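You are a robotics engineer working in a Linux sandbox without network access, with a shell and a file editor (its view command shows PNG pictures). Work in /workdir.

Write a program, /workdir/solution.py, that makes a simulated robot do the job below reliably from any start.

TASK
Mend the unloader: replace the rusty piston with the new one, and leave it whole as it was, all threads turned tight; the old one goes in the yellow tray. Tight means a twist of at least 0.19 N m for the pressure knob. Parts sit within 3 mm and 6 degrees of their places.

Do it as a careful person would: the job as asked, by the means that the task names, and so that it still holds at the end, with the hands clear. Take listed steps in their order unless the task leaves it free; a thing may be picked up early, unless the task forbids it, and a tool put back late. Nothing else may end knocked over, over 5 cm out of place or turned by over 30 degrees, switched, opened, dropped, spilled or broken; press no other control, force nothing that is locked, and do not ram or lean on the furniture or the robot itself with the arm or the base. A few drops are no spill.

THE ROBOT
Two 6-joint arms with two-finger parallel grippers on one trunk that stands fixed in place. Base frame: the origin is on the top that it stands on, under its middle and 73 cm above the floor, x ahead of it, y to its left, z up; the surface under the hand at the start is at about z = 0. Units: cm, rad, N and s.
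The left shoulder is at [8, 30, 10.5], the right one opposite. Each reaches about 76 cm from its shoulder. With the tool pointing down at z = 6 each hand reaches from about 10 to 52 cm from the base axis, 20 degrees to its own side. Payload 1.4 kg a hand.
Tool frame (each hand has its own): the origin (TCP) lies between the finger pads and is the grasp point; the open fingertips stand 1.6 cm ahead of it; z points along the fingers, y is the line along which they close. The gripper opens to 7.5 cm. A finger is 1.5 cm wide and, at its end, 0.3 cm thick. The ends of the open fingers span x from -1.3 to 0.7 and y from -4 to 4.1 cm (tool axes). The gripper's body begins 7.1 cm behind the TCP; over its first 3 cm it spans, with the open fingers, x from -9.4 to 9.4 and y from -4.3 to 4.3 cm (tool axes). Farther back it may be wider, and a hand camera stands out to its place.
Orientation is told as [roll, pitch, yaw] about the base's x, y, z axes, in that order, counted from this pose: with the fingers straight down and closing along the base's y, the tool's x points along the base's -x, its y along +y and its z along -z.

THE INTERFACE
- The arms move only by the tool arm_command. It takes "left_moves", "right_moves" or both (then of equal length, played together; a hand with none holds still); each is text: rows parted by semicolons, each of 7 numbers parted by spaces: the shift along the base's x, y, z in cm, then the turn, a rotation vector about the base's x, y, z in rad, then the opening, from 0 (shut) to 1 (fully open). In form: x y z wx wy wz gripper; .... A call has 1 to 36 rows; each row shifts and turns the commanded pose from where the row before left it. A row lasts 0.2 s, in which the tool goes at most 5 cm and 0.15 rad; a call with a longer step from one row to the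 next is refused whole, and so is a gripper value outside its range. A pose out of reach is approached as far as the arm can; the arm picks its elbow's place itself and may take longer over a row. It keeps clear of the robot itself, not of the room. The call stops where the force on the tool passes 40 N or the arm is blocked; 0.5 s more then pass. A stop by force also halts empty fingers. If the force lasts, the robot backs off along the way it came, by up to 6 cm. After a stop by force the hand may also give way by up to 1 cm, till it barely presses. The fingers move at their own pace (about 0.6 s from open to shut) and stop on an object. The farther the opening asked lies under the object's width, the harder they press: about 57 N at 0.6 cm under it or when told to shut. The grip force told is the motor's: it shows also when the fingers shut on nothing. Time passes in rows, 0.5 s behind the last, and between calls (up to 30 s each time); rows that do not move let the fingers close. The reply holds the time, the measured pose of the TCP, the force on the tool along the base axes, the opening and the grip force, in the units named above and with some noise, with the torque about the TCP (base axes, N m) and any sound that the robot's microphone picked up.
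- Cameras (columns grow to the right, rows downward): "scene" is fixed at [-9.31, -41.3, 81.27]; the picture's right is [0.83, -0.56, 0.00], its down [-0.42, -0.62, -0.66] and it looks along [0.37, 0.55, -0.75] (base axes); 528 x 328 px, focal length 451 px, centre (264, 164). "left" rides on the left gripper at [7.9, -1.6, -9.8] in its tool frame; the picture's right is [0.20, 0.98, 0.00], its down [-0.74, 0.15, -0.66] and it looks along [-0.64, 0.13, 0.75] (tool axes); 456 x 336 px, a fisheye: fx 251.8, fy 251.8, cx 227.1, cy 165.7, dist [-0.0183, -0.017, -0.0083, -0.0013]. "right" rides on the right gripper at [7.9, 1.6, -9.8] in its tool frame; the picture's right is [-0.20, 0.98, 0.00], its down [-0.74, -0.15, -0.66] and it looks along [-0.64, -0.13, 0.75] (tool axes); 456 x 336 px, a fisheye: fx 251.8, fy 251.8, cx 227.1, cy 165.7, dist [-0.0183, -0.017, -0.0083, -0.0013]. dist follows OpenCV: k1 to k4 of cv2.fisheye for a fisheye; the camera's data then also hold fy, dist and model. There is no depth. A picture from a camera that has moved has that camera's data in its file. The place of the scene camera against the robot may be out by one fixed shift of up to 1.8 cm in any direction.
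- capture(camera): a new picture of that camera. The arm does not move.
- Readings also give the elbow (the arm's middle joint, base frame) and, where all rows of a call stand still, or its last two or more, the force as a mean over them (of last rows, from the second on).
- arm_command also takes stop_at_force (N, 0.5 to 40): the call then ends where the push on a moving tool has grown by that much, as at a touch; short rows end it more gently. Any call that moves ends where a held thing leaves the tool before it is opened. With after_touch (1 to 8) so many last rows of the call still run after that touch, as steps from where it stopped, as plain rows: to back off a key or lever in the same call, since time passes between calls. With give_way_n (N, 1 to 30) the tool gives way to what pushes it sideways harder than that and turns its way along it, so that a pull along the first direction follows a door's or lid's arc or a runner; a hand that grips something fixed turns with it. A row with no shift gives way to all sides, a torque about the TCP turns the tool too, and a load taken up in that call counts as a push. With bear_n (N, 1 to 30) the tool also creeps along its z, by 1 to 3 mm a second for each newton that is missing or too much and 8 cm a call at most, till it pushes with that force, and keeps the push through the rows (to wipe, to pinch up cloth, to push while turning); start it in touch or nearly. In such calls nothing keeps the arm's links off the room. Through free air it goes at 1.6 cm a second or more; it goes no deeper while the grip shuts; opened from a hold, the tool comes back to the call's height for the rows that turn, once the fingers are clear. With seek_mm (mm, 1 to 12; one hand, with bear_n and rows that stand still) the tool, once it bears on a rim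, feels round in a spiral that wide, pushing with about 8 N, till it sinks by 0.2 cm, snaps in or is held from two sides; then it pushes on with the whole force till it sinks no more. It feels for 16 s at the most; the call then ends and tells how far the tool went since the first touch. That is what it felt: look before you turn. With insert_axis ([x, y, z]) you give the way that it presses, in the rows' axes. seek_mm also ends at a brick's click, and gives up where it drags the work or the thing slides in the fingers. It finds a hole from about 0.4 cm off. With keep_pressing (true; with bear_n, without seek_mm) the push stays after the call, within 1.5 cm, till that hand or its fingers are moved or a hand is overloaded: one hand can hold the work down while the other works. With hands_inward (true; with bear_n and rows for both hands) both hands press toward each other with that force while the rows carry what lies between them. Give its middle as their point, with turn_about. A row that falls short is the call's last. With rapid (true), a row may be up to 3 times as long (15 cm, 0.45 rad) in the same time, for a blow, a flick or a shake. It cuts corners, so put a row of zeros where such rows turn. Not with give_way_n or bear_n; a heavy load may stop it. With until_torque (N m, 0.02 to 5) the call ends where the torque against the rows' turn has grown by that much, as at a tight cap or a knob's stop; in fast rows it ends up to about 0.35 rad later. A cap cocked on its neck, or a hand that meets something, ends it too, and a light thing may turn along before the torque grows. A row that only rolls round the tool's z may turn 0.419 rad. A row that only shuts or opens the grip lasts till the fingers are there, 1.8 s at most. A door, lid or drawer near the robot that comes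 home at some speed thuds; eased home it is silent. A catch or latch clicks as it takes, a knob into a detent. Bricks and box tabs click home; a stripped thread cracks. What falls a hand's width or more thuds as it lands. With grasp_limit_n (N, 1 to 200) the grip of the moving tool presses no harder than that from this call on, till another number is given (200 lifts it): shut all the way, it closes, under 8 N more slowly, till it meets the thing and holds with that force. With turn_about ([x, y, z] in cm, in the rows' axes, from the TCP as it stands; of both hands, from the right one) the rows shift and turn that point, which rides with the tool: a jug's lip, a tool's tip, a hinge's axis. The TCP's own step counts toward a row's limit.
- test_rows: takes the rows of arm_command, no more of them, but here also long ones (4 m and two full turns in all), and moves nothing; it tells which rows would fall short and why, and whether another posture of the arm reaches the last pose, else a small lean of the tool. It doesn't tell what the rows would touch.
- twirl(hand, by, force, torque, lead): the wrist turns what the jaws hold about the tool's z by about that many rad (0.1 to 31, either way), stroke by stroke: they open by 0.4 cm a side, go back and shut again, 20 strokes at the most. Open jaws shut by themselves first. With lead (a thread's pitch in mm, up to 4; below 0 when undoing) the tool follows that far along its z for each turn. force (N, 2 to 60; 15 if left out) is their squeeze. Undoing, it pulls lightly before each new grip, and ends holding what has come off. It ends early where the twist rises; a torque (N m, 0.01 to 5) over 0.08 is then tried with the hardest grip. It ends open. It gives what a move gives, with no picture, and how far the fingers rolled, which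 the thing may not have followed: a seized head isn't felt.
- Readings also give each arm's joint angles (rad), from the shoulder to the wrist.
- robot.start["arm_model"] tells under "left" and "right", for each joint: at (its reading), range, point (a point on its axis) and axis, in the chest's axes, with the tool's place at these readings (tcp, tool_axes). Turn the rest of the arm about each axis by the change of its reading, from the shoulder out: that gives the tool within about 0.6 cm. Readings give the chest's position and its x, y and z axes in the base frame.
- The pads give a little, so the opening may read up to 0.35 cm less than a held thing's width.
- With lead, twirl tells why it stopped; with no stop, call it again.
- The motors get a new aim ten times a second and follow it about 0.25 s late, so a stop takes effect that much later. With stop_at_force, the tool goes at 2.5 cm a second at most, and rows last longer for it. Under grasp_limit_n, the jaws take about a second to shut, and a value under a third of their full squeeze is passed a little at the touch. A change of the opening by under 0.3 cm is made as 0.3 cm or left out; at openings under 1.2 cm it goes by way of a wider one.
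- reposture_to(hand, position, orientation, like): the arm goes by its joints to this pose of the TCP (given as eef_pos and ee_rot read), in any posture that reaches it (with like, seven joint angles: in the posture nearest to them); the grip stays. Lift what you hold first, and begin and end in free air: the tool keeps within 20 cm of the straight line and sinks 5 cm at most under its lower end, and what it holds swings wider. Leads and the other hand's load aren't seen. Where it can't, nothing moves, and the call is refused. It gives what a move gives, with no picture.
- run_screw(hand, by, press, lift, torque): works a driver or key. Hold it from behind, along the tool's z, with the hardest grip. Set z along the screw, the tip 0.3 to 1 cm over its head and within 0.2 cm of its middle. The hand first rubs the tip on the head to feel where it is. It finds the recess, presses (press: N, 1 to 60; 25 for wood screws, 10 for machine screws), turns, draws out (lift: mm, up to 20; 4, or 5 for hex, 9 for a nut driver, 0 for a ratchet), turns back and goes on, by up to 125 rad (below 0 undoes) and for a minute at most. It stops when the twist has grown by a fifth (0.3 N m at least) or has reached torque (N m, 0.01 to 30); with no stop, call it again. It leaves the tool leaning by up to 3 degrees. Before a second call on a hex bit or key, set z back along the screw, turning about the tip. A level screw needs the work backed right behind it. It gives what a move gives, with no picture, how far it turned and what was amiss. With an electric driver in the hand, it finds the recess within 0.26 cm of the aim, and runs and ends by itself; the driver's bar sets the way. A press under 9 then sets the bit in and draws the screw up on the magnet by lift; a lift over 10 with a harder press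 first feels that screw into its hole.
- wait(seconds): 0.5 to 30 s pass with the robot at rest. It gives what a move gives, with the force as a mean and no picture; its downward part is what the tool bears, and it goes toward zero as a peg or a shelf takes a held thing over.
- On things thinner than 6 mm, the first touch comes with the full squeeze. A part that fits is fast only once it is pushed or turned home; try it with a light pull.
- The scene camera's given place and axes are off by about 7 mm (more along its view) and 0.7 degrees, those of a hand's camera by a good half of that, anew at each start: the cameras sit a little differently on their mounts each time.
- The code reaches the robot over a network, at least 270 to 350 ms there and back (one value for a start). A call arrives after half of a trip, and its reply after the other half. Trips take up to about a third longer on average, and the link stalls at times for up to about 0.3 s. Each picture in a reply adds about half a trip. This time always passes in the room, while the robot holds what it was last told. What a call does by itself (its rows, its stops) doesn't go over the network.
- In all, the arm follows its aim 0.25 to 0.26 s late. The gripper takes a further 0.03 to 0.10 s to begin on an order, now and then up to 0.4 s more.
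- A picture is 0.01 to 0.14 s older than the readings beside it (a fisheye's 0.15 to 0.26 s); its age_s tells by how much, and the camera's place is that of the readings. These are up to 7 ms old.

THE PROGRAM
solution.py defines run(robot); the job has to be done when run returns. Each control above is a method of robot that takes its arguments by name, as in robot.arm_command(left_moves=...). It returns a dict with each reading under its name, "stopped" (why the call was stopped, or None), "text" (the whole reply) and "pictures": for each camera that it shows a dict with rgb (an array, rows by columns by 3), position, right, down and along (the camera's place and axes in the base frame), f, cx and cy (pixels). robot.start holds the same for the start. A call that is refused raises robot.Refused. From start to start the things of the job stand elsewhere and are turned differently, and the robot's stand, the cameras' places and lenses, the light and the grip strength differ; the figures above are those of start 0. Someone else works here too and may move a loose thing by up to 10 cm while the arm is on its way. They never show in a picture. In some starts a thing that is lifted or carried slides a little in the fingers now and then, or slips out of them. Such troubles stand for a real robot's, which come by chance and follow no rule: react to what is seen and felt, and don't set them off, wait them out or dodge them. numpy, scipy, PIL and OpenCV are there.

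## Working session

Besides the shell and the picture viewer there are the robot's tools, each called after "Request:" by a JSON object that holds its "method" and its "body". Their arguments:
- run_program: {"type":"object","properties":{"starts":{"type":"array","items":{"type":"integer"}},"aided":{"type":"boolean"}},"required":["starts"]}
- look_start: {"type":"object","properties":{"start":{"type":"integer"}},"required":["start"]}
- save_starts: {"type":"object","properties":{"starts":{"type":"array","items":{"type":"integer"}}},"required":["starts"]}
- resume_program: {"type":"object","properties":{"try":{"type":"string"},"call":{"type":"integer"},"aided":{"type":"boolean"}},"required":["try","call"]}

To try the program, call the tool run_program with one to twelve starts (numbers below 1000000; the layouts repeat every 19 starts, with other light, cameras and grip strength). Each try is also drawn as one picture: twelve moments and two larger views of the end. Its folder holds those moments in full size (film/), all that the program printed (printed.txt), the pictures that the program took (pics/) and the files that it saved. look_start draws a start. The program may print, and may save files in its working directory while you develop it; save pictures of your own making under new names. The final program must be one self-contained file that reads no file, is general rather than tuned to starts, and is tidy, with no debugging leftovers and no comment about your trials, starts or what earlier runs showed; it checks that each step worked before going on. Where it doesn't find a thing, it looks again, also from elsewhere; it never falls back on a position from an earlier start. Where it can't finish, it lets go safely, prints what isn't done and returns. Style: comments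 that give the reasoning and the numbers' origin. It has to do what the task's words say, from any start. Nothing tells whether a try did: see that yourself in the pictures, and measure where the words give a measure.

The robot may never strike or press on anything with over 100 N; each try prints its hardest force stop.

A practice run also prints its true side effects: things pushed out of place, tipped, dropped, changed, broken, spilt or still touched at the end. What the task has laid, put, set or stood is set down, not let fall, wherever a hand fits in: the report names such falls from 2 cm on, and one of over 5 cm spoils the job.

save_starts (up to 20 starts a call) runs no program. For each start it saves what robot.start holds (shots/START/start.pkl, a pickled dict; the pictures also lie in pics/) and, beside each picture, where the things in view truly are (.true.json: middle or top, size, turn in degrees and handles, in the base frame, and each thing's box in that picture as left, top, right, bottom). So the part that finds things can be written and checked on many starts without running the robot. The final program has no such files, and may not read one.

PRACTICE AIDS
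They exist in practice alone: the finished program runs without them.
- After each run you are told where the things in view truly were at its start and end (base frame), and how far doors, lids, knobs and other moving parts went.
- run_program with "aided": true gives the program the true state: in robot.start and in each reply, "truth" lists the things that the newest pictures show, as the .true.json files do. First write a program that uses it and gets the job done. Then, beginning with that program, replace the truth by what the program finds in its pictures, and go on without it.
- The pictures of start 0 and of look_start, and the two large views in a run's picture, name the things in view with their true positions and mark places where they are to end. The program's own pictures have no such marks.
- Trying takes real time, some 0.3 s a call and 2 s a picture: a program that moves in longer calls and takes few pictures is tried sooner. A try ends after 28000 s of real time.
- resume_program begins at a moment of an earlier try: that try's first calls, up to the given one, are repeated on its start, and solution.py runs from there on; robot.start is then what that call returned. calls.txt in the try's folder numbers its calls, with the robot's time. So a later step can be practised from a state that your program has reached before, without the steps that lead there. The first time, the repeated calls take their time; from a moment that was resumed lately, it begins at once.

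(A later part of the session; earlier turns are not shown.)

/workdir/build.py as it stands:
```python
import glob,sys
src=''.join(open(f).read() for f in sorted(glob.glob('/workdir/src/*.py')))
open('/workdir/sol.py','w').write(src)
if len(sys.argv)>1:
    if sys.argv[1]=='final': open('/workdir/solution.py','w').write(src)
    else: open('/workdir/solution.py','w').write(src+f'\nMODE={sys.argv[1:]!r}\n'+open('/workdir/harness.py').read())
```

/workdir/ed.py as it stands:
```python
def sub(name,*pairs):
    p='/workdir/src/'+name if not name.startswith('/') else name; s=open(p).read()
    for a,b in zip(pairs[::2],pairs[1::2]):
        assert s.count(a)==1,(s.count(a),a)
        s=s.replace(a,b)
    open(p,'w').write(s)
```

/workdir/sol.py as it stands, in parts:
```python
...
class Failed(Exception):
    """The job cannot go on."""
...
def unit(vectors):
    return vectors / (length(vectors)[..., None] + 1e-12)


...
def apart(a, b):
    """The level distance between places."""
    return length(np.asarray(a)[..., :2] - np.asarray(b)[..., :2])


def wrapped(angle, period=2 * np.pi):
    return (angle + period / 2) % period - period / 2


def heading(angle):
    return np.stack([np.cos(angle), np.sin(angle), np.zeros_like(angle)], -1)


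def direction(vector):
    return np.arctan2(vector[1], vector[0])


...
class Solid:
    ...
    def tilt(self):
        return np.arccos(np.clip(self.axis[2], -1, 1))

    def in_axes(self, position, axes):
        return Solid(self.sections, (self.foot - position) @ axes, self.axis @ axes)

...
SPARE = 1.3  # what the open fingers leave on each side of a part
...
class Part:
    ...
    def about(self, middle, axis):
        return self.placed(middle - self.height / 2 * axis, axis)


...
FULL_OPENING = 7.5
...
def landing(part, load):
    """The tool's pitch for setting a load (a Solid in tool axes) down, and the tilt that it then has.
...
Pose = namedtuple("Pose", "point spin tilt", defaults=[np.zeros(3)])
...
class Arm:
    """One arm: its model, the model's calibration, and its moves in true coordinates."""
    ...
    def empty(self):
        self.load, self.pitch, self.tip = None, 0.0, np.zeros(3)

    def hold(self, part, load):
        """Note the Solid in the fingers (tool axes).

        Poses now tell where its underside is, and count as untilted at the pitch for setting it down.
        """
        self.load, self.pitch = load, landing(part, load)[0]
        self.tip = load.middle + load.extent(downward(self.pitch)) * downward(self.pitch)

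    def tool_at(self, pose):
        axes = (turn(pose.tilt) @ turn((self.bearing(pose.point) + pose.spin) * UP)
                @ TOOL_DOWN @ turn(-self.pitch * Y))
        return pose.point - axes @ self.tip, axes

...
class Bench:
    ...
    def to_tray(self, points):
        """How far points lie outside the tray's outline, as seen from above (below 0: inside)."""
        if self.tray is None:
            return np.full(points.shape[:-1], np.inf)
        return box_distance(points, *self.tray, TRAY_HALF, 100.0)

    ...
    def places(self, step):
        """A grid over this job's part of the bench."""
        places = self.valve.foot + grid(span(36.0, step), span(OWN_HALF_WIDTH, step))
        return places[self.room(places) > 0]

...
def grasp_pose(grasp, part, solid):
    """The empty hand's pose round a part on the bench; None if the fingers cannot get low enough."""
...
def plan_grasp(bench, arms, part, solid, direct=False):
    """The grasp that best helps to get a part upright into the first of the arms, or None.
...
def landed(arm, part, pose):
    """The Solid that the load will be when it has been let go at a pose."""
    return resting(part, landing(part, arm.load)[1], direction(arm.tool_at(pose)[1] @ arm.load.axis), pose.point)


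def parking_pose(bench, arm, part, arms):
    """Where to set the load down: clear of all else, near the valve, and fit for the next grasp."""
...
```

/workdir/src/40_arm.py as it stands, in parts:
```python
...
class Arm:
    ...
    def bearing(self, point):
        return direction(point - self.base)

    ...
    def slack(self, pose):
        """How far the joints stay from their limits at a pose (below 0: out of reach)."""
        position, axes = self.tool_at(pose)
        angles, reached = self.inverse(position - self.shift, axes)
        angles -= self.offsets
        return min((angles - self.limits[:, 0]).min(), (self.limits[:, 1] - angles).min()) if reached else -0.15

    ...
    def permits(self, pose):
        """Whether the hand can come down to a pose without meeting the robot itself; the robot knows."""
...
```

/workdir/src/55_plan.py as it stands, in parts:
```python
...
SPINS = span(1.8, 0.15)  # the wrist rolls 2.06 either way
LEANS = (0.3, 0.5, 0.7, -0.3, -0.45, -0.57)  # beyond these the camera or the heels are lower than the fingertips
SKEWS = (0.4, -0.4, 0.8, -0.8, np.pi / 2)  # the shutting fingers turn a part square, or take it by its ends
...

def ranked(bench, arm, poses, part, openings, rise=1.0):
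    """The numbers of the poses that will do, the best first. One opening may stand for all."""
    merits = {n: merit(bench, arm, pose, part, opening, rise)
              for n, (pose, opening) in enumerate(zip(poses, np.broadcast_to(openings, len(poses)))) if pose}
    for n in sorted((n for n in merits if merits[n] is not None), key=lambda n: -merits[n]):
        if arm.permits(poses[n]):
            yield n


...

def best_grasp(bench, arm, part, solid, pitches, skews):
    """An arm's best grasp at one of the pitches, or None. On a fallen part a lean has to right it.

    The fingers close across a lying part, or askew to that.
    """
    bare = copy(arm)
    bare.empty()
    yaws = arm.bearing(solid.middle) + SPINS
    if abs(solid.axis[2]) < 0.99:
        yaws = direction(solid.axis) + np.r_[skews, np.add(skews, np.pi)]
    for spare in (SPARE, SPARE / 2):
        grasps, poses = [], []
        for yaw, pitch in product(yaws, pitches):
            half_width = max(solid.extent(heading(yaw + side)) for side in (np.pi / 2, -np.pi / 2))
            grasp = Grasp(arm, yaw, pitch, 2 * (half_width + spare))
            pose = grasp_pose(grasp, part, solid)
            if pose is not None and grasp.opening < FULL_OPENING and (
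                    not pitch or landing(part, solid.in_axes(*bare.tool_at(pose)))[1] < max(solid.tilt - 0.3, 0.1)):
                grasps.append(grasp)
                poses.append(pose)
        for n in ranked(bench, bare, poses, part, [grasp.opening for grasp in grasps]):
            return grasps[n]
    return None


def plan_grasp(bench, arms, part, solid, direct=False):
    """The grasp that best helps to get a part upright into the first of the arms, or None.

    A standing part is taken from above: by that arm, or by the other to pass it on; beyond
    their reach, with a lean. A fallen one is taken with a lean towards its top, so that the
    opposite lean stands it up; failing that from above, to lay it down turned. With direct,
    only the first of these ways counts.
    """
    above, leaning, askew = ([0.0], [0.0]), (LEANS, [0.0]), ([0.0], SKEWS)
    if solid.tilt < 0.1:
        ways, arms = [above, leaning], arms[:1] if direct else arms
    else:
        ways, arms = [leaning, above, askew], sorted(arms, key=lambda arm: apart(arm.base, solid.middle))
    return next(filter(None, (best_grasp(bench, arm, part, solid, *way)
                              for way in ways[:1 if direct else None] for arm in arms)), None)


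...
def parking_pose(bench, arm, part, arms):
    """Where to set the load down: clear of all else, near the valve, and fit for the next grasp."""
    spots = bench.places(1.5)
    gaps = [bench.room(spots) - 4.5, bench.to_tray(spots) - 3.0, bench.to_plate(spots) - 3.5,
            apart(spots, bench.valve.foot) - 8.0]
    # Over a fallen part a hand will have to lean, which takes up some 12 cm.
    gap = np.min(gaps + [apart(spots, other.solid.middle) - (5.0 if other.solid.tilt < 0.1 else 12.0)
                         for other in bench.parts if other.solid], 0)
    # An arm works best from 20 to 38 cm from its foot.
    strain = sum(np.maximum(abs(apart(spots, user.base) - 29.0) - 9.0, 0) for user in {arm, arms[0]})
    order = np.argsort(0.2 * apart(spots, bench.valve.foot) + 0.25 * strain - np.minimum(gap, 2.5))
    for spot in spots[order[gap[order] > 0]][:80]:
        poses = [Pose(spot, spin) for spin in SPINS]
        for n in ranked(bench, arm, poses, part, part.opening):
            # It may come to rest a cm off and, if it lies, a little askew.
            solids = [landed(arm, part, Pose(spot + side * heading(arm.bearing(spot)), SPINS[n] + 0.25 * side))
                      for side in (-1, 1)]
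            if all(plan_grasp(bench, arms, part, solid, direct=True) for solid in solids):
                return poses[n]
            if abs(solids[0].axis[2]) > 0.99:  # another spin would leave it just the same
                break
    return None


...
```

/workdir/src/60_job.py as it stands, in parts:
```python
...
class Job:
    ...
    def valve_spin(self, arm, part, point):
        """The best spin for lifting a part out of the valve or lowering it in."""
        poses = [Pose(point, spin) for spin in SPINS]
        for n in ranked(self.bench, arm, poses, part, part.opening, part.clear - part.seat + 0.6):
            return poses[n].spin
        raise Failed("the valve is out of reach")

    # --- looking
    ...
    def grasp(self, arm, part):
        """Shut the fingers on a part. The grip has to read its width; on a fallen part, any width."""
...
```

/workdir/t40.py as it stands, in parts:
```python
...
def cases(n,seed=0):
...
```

```bash
cd /workdir; cat > t57.py <<'E'
# offline chain of the recovery planning
from t40 import *
import sol
rng=np.random.default_rng(5); NP=[0]
def _p(s,p): NP[0]+=1; return True
Arm.permits=_p
def take(bench,arms,part):
    g=plan_grasp(bench,arms,part,part.solid)
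    if g is None: return None
    a=g.arm; a.empty(); pose=grasp_pose(g,part,part.solid); a.read=a.tool_at(pose); a.opening=part.width
    load=part.solid.in_axes(*a.read); axis=load.axis*([1,0,1] if abs(load.axis[1])<.75 else Y)
    a.hold(part,part.about(load.middle*[1,0,1],unit(axis))); part.solid=None; return g
def park(bench,a,part,arms):
    pose=parking_pose(bench,a,part,arms)
    if pose is None: return False
    pose=Pose(pose.point+np.r_[rng.normal(0,.4,2),0],pose.spin+rng.normal(0,.08))
    part.solid=landed(a,part,pose); a.empty(); return True
def chain_(bench,arms,part):
    tr=[]
    for a in arms: a.empty()
    for _ in range(9):
        g=take(bench,arms,part)
        if g is None:
            others=[o for o in bench.parts if o.place=='bench' and o is not part and apart(o.solid.middle,part.solid.middle)<7 and bench.to_tray(o.solid.middle)>-.8]
            if not others: return 'nograsp',tr
            o=min(others,key=lambda o:apart(o.solid.middle,part.solid.middle)); g=take(bench,arms,o); tr.append('room')
            if g is None or not park(bench,g.arm,o,arms): return 'noroom',tr
            continue
        a=g.arm; tr.append(f'{a.side[0]}{g.pitch}')
        if a is arms[0] and -a.load.axis[2]>np.cos(.15) and a.tip[2]>part.hold-.5: return 'ok',tr
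        if not park(bench,a,part,arms): return 'nospot',tr
    return 'loop',tr
if __name__=='__main__':
    C=collections.defaultdict(collections.Counter); t=time.time()
    for k,(bench,arms,part) in enumerate(cases(int(sys.argv[1]),int(sys.argv[2]))):
        key=part.name,round(np.degrees(part.solid.tilt)); so=part.solid; NP[0]=0; t1=time.time()
        if key[1]==0: continue
        r,tr=chain_(bench,arms,part); C[key][r]+=1; C[key]['steps']+=len(tr)
        if r!='ok' or len(tr)>4: print(k,key,r,tr,'rel',(so.middle-bench.valve.foot)[:2],'axis',round(np.degrees(direction(so.axis))),'valve',bench.valve.foot[:2],'tray',bench.to_tray(so.middle).round(1),NP,round(time.time()-t1),flush=True)
    for k in sorted(C): print(k,dict(C[k]))
    print(time.time()-t)
E
(timeout 560 python t57.py 130 1 > o1.txt &  timeout 560 python t57.py 130 2 > o2.txt; wait); cat o1.txt o2.txt
```

```text
0 ('spring', 90) nograsp [] rel [1.19 7.88] axis -89 valve [34.9   2.89] tray 9.6 [0] 0
1 ('spring', 90) loop ['l0.0', 'l0.0', 'l0.0', 'l0.0', 'l0.0', 'l0.0', 'l0.0', 'l0.0', 'l0.0'] rel [-0.32  9.56] axis 101 valve [32.86  6.98] tray 17.7 [2454] 55
9 ('new piston', 95) loop ['l0.0', 'l0.0', 'l0.0', 'l0.0', 'l0.0', 'l0.0', 'l0.0', 'l0.0', 'l0.0'] rel [-11.81   5.08] axis 39 valve [32.86  6.98] tray 14.2 [539] 15
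13 ('spring', 90) nograsp [] rel [13.81 -8.29] axis -170 valve [30.73 -6.87] tray 10.3 [0] 0
25 ('guide', 180) nospot ['l0.0'] rel [-6.    5.14] axis -28 valve [32.86  6.98] tray 13.2 [80] 21
31 ('guide', 180) nospot ['l0.0'] rel [-4.36  7.91] axis 57 valve [32.86  6.98] tray 15.8 [80] 21
33 ('spring', 90) nograsp [] rel [5.46 3.66] axis -100 valve [32.86  6.98] tray 14.5 [0] 0
34 ('guide', 180) nospot ['r0.0'] rel [-7.75  4.59] axis -40 valve [30.73 -6.87] tray 13.3 [80] 20
42 ('guide', 180) nospot ['r0.0'] rel [-5.1   2.35] axis -87 valve [33.27  2.39] tray 5.6 [77] 19
57 ('guide', 180) nospot ['r0.0'] rel [-11.18 -11.58] axis 4 valve [34.9   2.89] tray 17.1 [79] 18
59 ('guide', 180) nospot ['l0.0'] rel [5.47 9.89] axis 39 valve [34.45  0.27] tray 14.0 [81] 18
66 ('spring', 90) nograsp [] rel [11.32  4.87] axis 76 valve [34.9   2.89] tray 19.6 [0] 0
69 ('guide', 180) nospot ['l0.0'] rel [-7.   19.65] axis -173 valve [33.27  2.39] tray 9.5 [77] 17
74 ('guide', 180) nospot ['l0.0'] rel [-6.69  1.94] axis 91 valve [33.91 -1.29] tray 12.4 [80] 17
82 ('spring', 90) ok ['r0.0', 'r0.0', 'r0.0', 'l-0.57', 'l0.0'] rel [-11.78  -3.28] axis -17 valve [33.27  2.39] tray 2.8 [334] 6
83 ('new piston', 95) nograsp [] rel [6.54 4.2 ] axis -16 valve [33.91 -1.29] tray 22.8 [0] 0
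95 ('spring', 90) ok ['l0.0', 'l0.0', 'l0.0', 'l0.0', 'l0.0', 'l0.0', 'l0.0', 'l-0.57', 'l0.0'] rel [-2.27 10.98] axis -27 valve [34.45  0.27] tray 10.8 [1822] 34
108 ('knob', 90) nograsp [] rel [-5.56 -1.8 ] axis -51 valve [32.86  6.98] tray 6.3 [0] 0
117 ('guide', 53) nograsp ['room'] rel [-4.64  2.92] axis -105 valve [33.91 -1.29] tray 14.4 [4] 1
('guide', 53) {'ok': 12, 'steps': 28, 'nograsp': 1}
('guide', 180) {'nospot': 8, 'steps': 8}
('knob', 90) {'ok': 12, 'steps': 31, 'nograsp': 1}
('knob', 180) {'ok': 8, 'steps': 26}
('new piston', 95) {'loop': 1, 'steps': 77, 'ok': 24, 'nograsp': 1}
('spring', 90) {'nograsp': 4, 'steps': 79, 'loop': 1, 'ok': 20}
420.6737208366394
8 ('knob', 90) nograsp [] rel [3.47 8.58] axis 18 valve [33.27  2.39] tray 11.1 [0] 0
29 ('spring', 90) loop ['l0.0', 'l0.0', 'l0.0', 'l0.0', 'l0.0', 'l0.0', 'l0.0', 'l0.0', 'l0.0'] rel [-1.67 12.7 ] axis 155 valve [32.86  6.98] tray 20.6 [2456] 54
38 ('knob', 90) nograsp [] rel [5.4  8.62] axis -124 valve [33.27  2.39] tray 13.0 [0] 0
41 ('new piston', 95) nograsp [] rel [10.13 -3.9 ] axis 17 valve [34.9   2.89] tray 20.8 [0] 0
55 ('new piston', 95) nograsp ['room'] rel [-4.32  0.7 ] axis 74 valve [33.91 -1.29] tray 13.0 [4] 1
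57 ('guide', 180) nospot ['l0.0'] rel [3.46 8.28] axis -118 valve [34.45  0.27] tray 11.4 [81] 19
65 ('guide', 180) nospot ['l0.0'] rel [-4.76 11.54] axis 36 valve [33.27  2.39] tray 3.9 [77] 19
74 ('guide', 180) nospot ['l0.0'] rel [-8.69 11.87] axis -1 valve [33.27  2.39] tray 2.0 [77] 18
75 ('guide', 53) loop ['l0.0', 'r0.0', 'r0.0', 'r0.0', 'r0.0', 'r0.0', 'r0.0', 'r0.0', 'r0.0'] rel [-4.89  7.61] axis 33 valve [30.73 -6.87] tray 16.5 [116] 5
100 ('new piston', 95) ok ['r0.0', 'l0.0', 'l0.0', 'l0.0', 'l0.0', 'l0.0', 'l0.0', 'l-0.57', 'r0.0'] rel [-5.81  0.76] axis -103 valve [30.73 -6.87] tray 9.6 [53] 2
102 ('guide', 180) nospot ['r0.0'] rel [-8.13 -5.07] axis 107 valve [34.9   2.89] tray 10.8 [79] 19
109 ('spring', 90) ok ['r0.0', 'r0.0', 'r0.0', 'r0.0', 'r0.0', 'r-0.57', 'r0.0'] rel [ 7.51 -2.72] axis 2 valve [30.73 -6.87] tray 7.5 [117] 3
110 ('spring', 90) ok ['l0.0', 'l0.0', 'l0.0', 'l0.0', 'l0.0', 'l0.0', 'l-0.57', 'l0.0'] rel [0.36 8.35] axis -17 valve [34.45  0.27] tray 9.5 [1942] 35
116 ('guide', 180) nospot ['l0.0'] rel [7.39 6.11] axis -115 valve [34.45  0.27] tray 13.5 [81] 20
123 ('knob', 90) ok ['r0.0', 'r0.0', 'r0.0', 'r0.0', 'r0.7', 'r0.0'] rel [-7.72  1.53] axis -34 valve [33.91 -1.29] tray 11.5 [43] 1
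('guide', 53) {'ok': 16, 'steps': 46, 'loop': 1}
('guide', 180) {'nospot': 5, 'steps': 5}
('knob', 90) {'ok': 5, 'steps': 17, 'nograsp': 2}
('knob', 180) {'ok': 7, 'steps': 22}
('new piston', 95) {'ok': 28, 'steps': 83, 'nograsp': 2}
('spring', 90) {'ok': 27, 'steps': 100, 'loop': 1}
406.50213623046875
```

```bash
cd /workdir; cat > t58.py <<'E'
import t57
from t57 import *
_park=t57.park
def park(bench,a,part,arms):
    pose=parking_pose(bench,a,part,arms)
    so=landed(a,part,pose); ss=[landed(a, part, Pose(pose.point + side * heading(a.bearing(pose.point)), pose.spin + 0.25 * side)) for side in (-1,0, 1)]
    G=[plan_grasp(bench,arms,part,s,True) for s in ss]
    print('  spot',(pose.point-bench.valve.foot)[:2],'d',round(apart(pose.point,a.base)),'spin',round(pose.spin,2),'pitch',round(a.pitch,2),'tilt',round(so.tilt,2),[g and (g.arm.side[0],g.pitch,round(wrapped(g.yaw-g.arm.bearing(so.middle)),2),round(g.arm.slack(grasp_pose(g,part,s)),2)) for g,s in zip(G,ss)])
    pose=Pose(pose.point+np.r_[rng.normal(0,.4,2),0],pose.spin+rng.normal(0,.08))
    part.solid=landed(a,part,pose); a.empty(); return True
t57.park=park
Arm.permits=lambda s,p:True
for seed,ks in ((1,(9,82)),(2,(75,100,109,123))):
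    C=cases(130,seed)
    for k in ks: print(k,C[k][2].name); print(chain_(*C[k]))
E
timeout 560 python t58.py 2>&1 | cut -c1-220 | awk 'NR<200' | uniq -w 30
```

```text
9 new piston
  spot [-16.5    5.88] d 20 spin 1.5 pitch 0.0 tilt 1.66 [('l', -0.57, np.float64(1.25), np.float64(0.36)), None, ('l', 0.7, np.float64(-1.39), np.float64(0.16))]
  spot [-16.5   -4.41] d 29 spin 0.45 pitch 0.89 tilt 0.0 [('l', 0.0, np.float64(0.15), np.float64(0.43)), ('l', 0.0, np.float64(0.45), np.float64(0.52)), ('l', 0.0, np.float64(0.6), np.float64(0.61))]
('ok', ['l0.0', 'l-0.57', 'l0.0'])
82 spring
  spot [-13.5   -8.82] d 27 spin -1.65 pitch 0.0 tilt 1.57 [('r', -0.57, np.float64(-1.9), np.float64(0.66)), None, ('r', -0.57, np.float64(-1.4), np.float64(0.35))]
  spot [-10.5   -5.88] d 31 spin -0.45 pitch 0.0 tilt 1.57 [('l', -0.57, np.float64(-1.73), np.float64(0.54)), ('l', -0.57, np.float64(-1.48), np.float64(0.34)), ('l', -0.57, np.float64(-1.23), np.float64(0.16))]
  spot [-10.5   -5.88] d 37 spin 1.65 pitch 0.8 tilt 0.0 [('l', 0.0, np.float64(-0.45), np.float64(0.73)), ('l', 0.0, np.float64(-1.35), np.float64(0.45)), ('l', 0.0, np.float64(-1.35), np.float64(0.46))]
('ok', ['r0.0', 'r0.0', 'r0.0', 'l-0.57', 'l0.0'])
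75 guide
  spot [-10.5    7.35] d 33 spin 1.8 pitch -0.0 tilt 0.93 [('l', -0.3, np.float64(-1.59), np.float64(0.5)), ('l', 0.3, np.float64(1.8), np.float64(0.19)), ('r', 0.3, np.float64(-0.21), np.float64(0.91))]
('ok', ['l0.0', 'l0.3', 'r0.0'])
100 new piston
  spot [-4.5  11.76] d 40 spin 0.3 pitch 0.0 tilt 1.66 [('r', 0.7, np.float64(1.62), np.float64(0.11)), ('r', -0.57, np.float64(-1.27), np.float64(-0.04)), ('l', -0.57, np.float64(0.92), np.float64(0.06))]
('ok', ['r0.0', 'r-0.57', 'r0.0'])
109 spring
  spot [ 9.   -7.35] d 37 spin 1.05 pitch 0.0 tilt 1.57 [('l', -0.57, np.float64(2.16), np.float64(0.05)), None, ('r', -0.57, np.float64(1.3), np.float64(0.08))]
  spot [ 9.   -5.88] d 38 spin 1.2 pitch 0.8 tilt 0.0 [('r', 0.0, np.float64(1.05), np.float64(0.77)), ('r', 0.0, np.float64(1.05), np.float64(0.78)), ('r', 0.0, np.float64(1.05), np.float64(0.78))]
('ok', ['r0.0', 'r0.0', 'r0.0', 'r0.0', 'r-0.57', 'r0.0'])
123 knob
  spot [-9.   -5.88] d 30 spin -0.45 pitch 0.0 tilt 1.57 [('r', 0.7, np.float64(-0.7), np.float64(0.6)), None, ('l', -0.57, np.float64(-1.36), np.float64(0.1))]
('ok', ['r0.0', 'r0.7', 'r0.0'])
```

```bash
cd /workdir; cat > e1.py <<'E'
from ed import sub
sub('55_plan.py','''    for n in sorted((n for n in merits if merits[n] is not None), key=lambda n: -merits[n]):
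        if arm.permits(poses[n]):
            yield n
''','''    return sorted((n for n in merits if merits[n] is not None), key=lambda n: -merits[n])


def best_pose(bench, arm, poses, part, openings, rise=1.0):
    """The number of the best pose that will do and that the robot permits, or None."""
    return next((n for n in ranked(bench, arm, poses, part, openings, rise) if arm.permits(poses[n])), None)
''','''def ranked(bench, arm, poses, part, openings, rise=1.0):
    """The numbers of the poses that will do, the best first. One opening may stand for all."""
''','''def ranked(bench, arm, poses, part, openings, rise=1.0):
    """The numbers of the poses that have a merit, the best first. One opening may stand for all."""
''','''def best_grasp(bench, arm, part, solid, pitches, skews):
    """An arm's best grasp at one of the pitches, or None. On a fallen part a lean has to right it.

    The fingers close across a lying part, or askew to that.
    """
''','''def best_grasp(bench, arm, part, solid, pitches, skews, most_tilt):
    """An arm's best grasp at one of the pitches, or None.

    The fingers close across a lying part, or askew to that. The hand must be able to
    set the part down again with less than the most tilt.
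    """
''','''    for spare in (SPARE, SPARE / 2):
''','''    for spare in (SPARE, SPARE / 2, SPARE / 4):
''','''            if pose is not None and grasp.opening < FULL_OPENING and (
                    not pitch or landing(part, solid.in_axes(*bare.tool_at(pose)))[1] < max(solid.tilt - 0.3, 0.1)):
''','''            if (pose is not None and grasp.opening < FULL_OPENING
                    and landing(part, solid.in_axes(*bare.tool_at(pose)))[1] < most_tilt):
''','''        for n in ranked(bench, bare, poses, part, [grasp.opening for grasp in grasps]):
            return grasps[n]
''','''        if (n := best_pose(bench, bare, poses, part, [grasp.opening for grasp in grasps])) is not None:
            return grasps[n]
''','''    opposite lean stands it up; failing that from above, to lay it down turned. With direct,
    only the first of these ways counts.
    """
    above, leaning, askew = ([0.0], [0.0]), (LEANS, [0.0]), ([0.0], SKEWS)
    if solid.tilt < 0.1:
        ways, arms = [above, leaning], arms[:1] if direct else arms
    else:
        ways, arms = [leaning, above, askew], sorted(arms, key=lambda arm: apart(arm.base, solid.middle))
''','''    opposite lean stands it up; failing that in any way, to lay it down at a better spot.
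    With direct, only the first of these ways counts.
    """
    level = [0.0]
    if solid.tilt < 0.1:
        ways, arms = [(level, level, 0.1), (LEANS, level, 0.1)], arms[:1] if direct else arms
    else:
        ways = [(LEANS, level, solid.tilt - 0.3), *product((level, LEANS), (level, SKEWS), [np.inf])]
        arms = sorted(arms, key=lambda arm: apart(arm.base, solid.middle))
''','''    spots = bench.places(1.5)
    gaps''','''    lies = landing(part, arm.load)[1] % np.pi > 0
    spots = bench.places(3.0 if lies else 1.5)
    gaps''','''    order = np.argsort(0.2 * apart(spots, bench.valve.foot) + 0.25 * strain - np.minimum(gap, 2.5))
    for spot in spots[order[gap[order] > 0]][:80]:
        poses = [Pose(spot, spin) for spin in SPINS]
        for n in ranked(bench, arm, poses, part, part.opening):
            # It may come to rest a cm off and, if it lies, a little askew.
            solids = [landed(arm, part, Pose(spot + side * heading(arm.bearing(spot)), SPINS[n] + 0.25 * side))
                      for side in (-1, 1)]
            if all(plan_grasp(bench, arms, part, solid, direct=True) for solid in solids):
                return poses[n]
            if abs(solids[0].axis[2]) > 0.99:  # another spin would leave it just the same
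                break
    return None
''','''    order = np.argsort(0.2 * apart(spots, bench.valve.foot) + 0.25 * strain - np.minimum(gap, 6.0 if lies else 2.5))
    # It may come to rest a cm off and, if it lies, a little askew; at best the next grasp allows for that.
    misses = [(0 * X, 0.0), (X, 0.2), (-X, -0.2), (Y, -0.2), (-Y, 0.2)]
    for allowed, spot in product((misses, misses[:1]), spots[order[gap[order] > 0]][:60]):
        poses = [Pose(spot, spin) for spin in SPINS]
        for n in ranked(bench, arm, poses, part, part.opening):
            solids = (landed(arm, part, Pose(spot + shift, SPINS[n] + skew)) for shift, skew in allowed)
            if all(plan_grasp(bench, arms, part, solid, direct=True) for solid in solids):
                if arm.permits(poses[n]):
                    return poses[n]
            elif not lies:  # another spin would leave it just the same
                break
    return None
''','''        for n in ranked(bench, arm, poses, part, part.opening):
            return poses[n]
''','''        if (n := best_pose(bench, arm, poses, part, part.opening)) is not None:
            return poses[n]
''')
sub('60_job.py','''        for n in ranked(self.bench, arm, poses, part, part.opening, part.clear - part.seat + 0.6):
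            return poses[n].spin
        raise Failed("the valve is out of reach")
''','''        if (n := best_pose(self.bench, arm, poses, part, part.opening, part.clear - part.seat + 0.6)) is None:
            raise Failed("the valve is out of reach")
        return poses[n].spin
''')
E
python e1.py; python build.py; sed -i 's/if key\[1\]==0: continue/if key[1]==0 or key==("guide",180): continue/' t57.py; (timeout 560 python t57.py 130 1 > o1.txt &  timeout 560 python t57.py 130 2 > o2.txt; wait); cat o1.txt o2.txt
```

```text
('guide', 53) {'ok': 13, 'steps': 29}
('knob', 90) {'ok': 13, 'steps': 33}
('knob', 180) {'ok': 8, 'steps': 24}
('new piston', 95) {'ok': 26, 'steps': 73}
('spring', 90) {'ok': 25, 'steps': 73}
151.9931457042694
55 ('new piston', 95) nograsp ['room'] rel [-4.32  0.7 ] axis 74 valve [33.91 -1.29] tray 13.0 [7] 2
('guide', 53) {'ok': 17, 'steps': 39}
('knob', 90) {'ok': 7, 'steps': 21}
('knob', 180) {'ok': 7, 'steps': 22}
('new piston', 95) {'ok': 29, 'steps': 79, 'nograsp': 1}
('spring', 90) {'ok': 28, 'steps': 84}
171.993905544281
```

```bash
cd /workdir; python build.py dev 71:new:valve:0.9 72:spring:valve:0.9 73:spring:bench:0.9 74:new:valve:0.9 75:knob:valve:0.9 76:guide:valve:0.9 77:rusty:tray:0.9 78:spring:valve:0 79:new:valve:0 80:guide:valve:0 81:knob:valve:0; python -c "import solution"
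```

```text
(no output)
```

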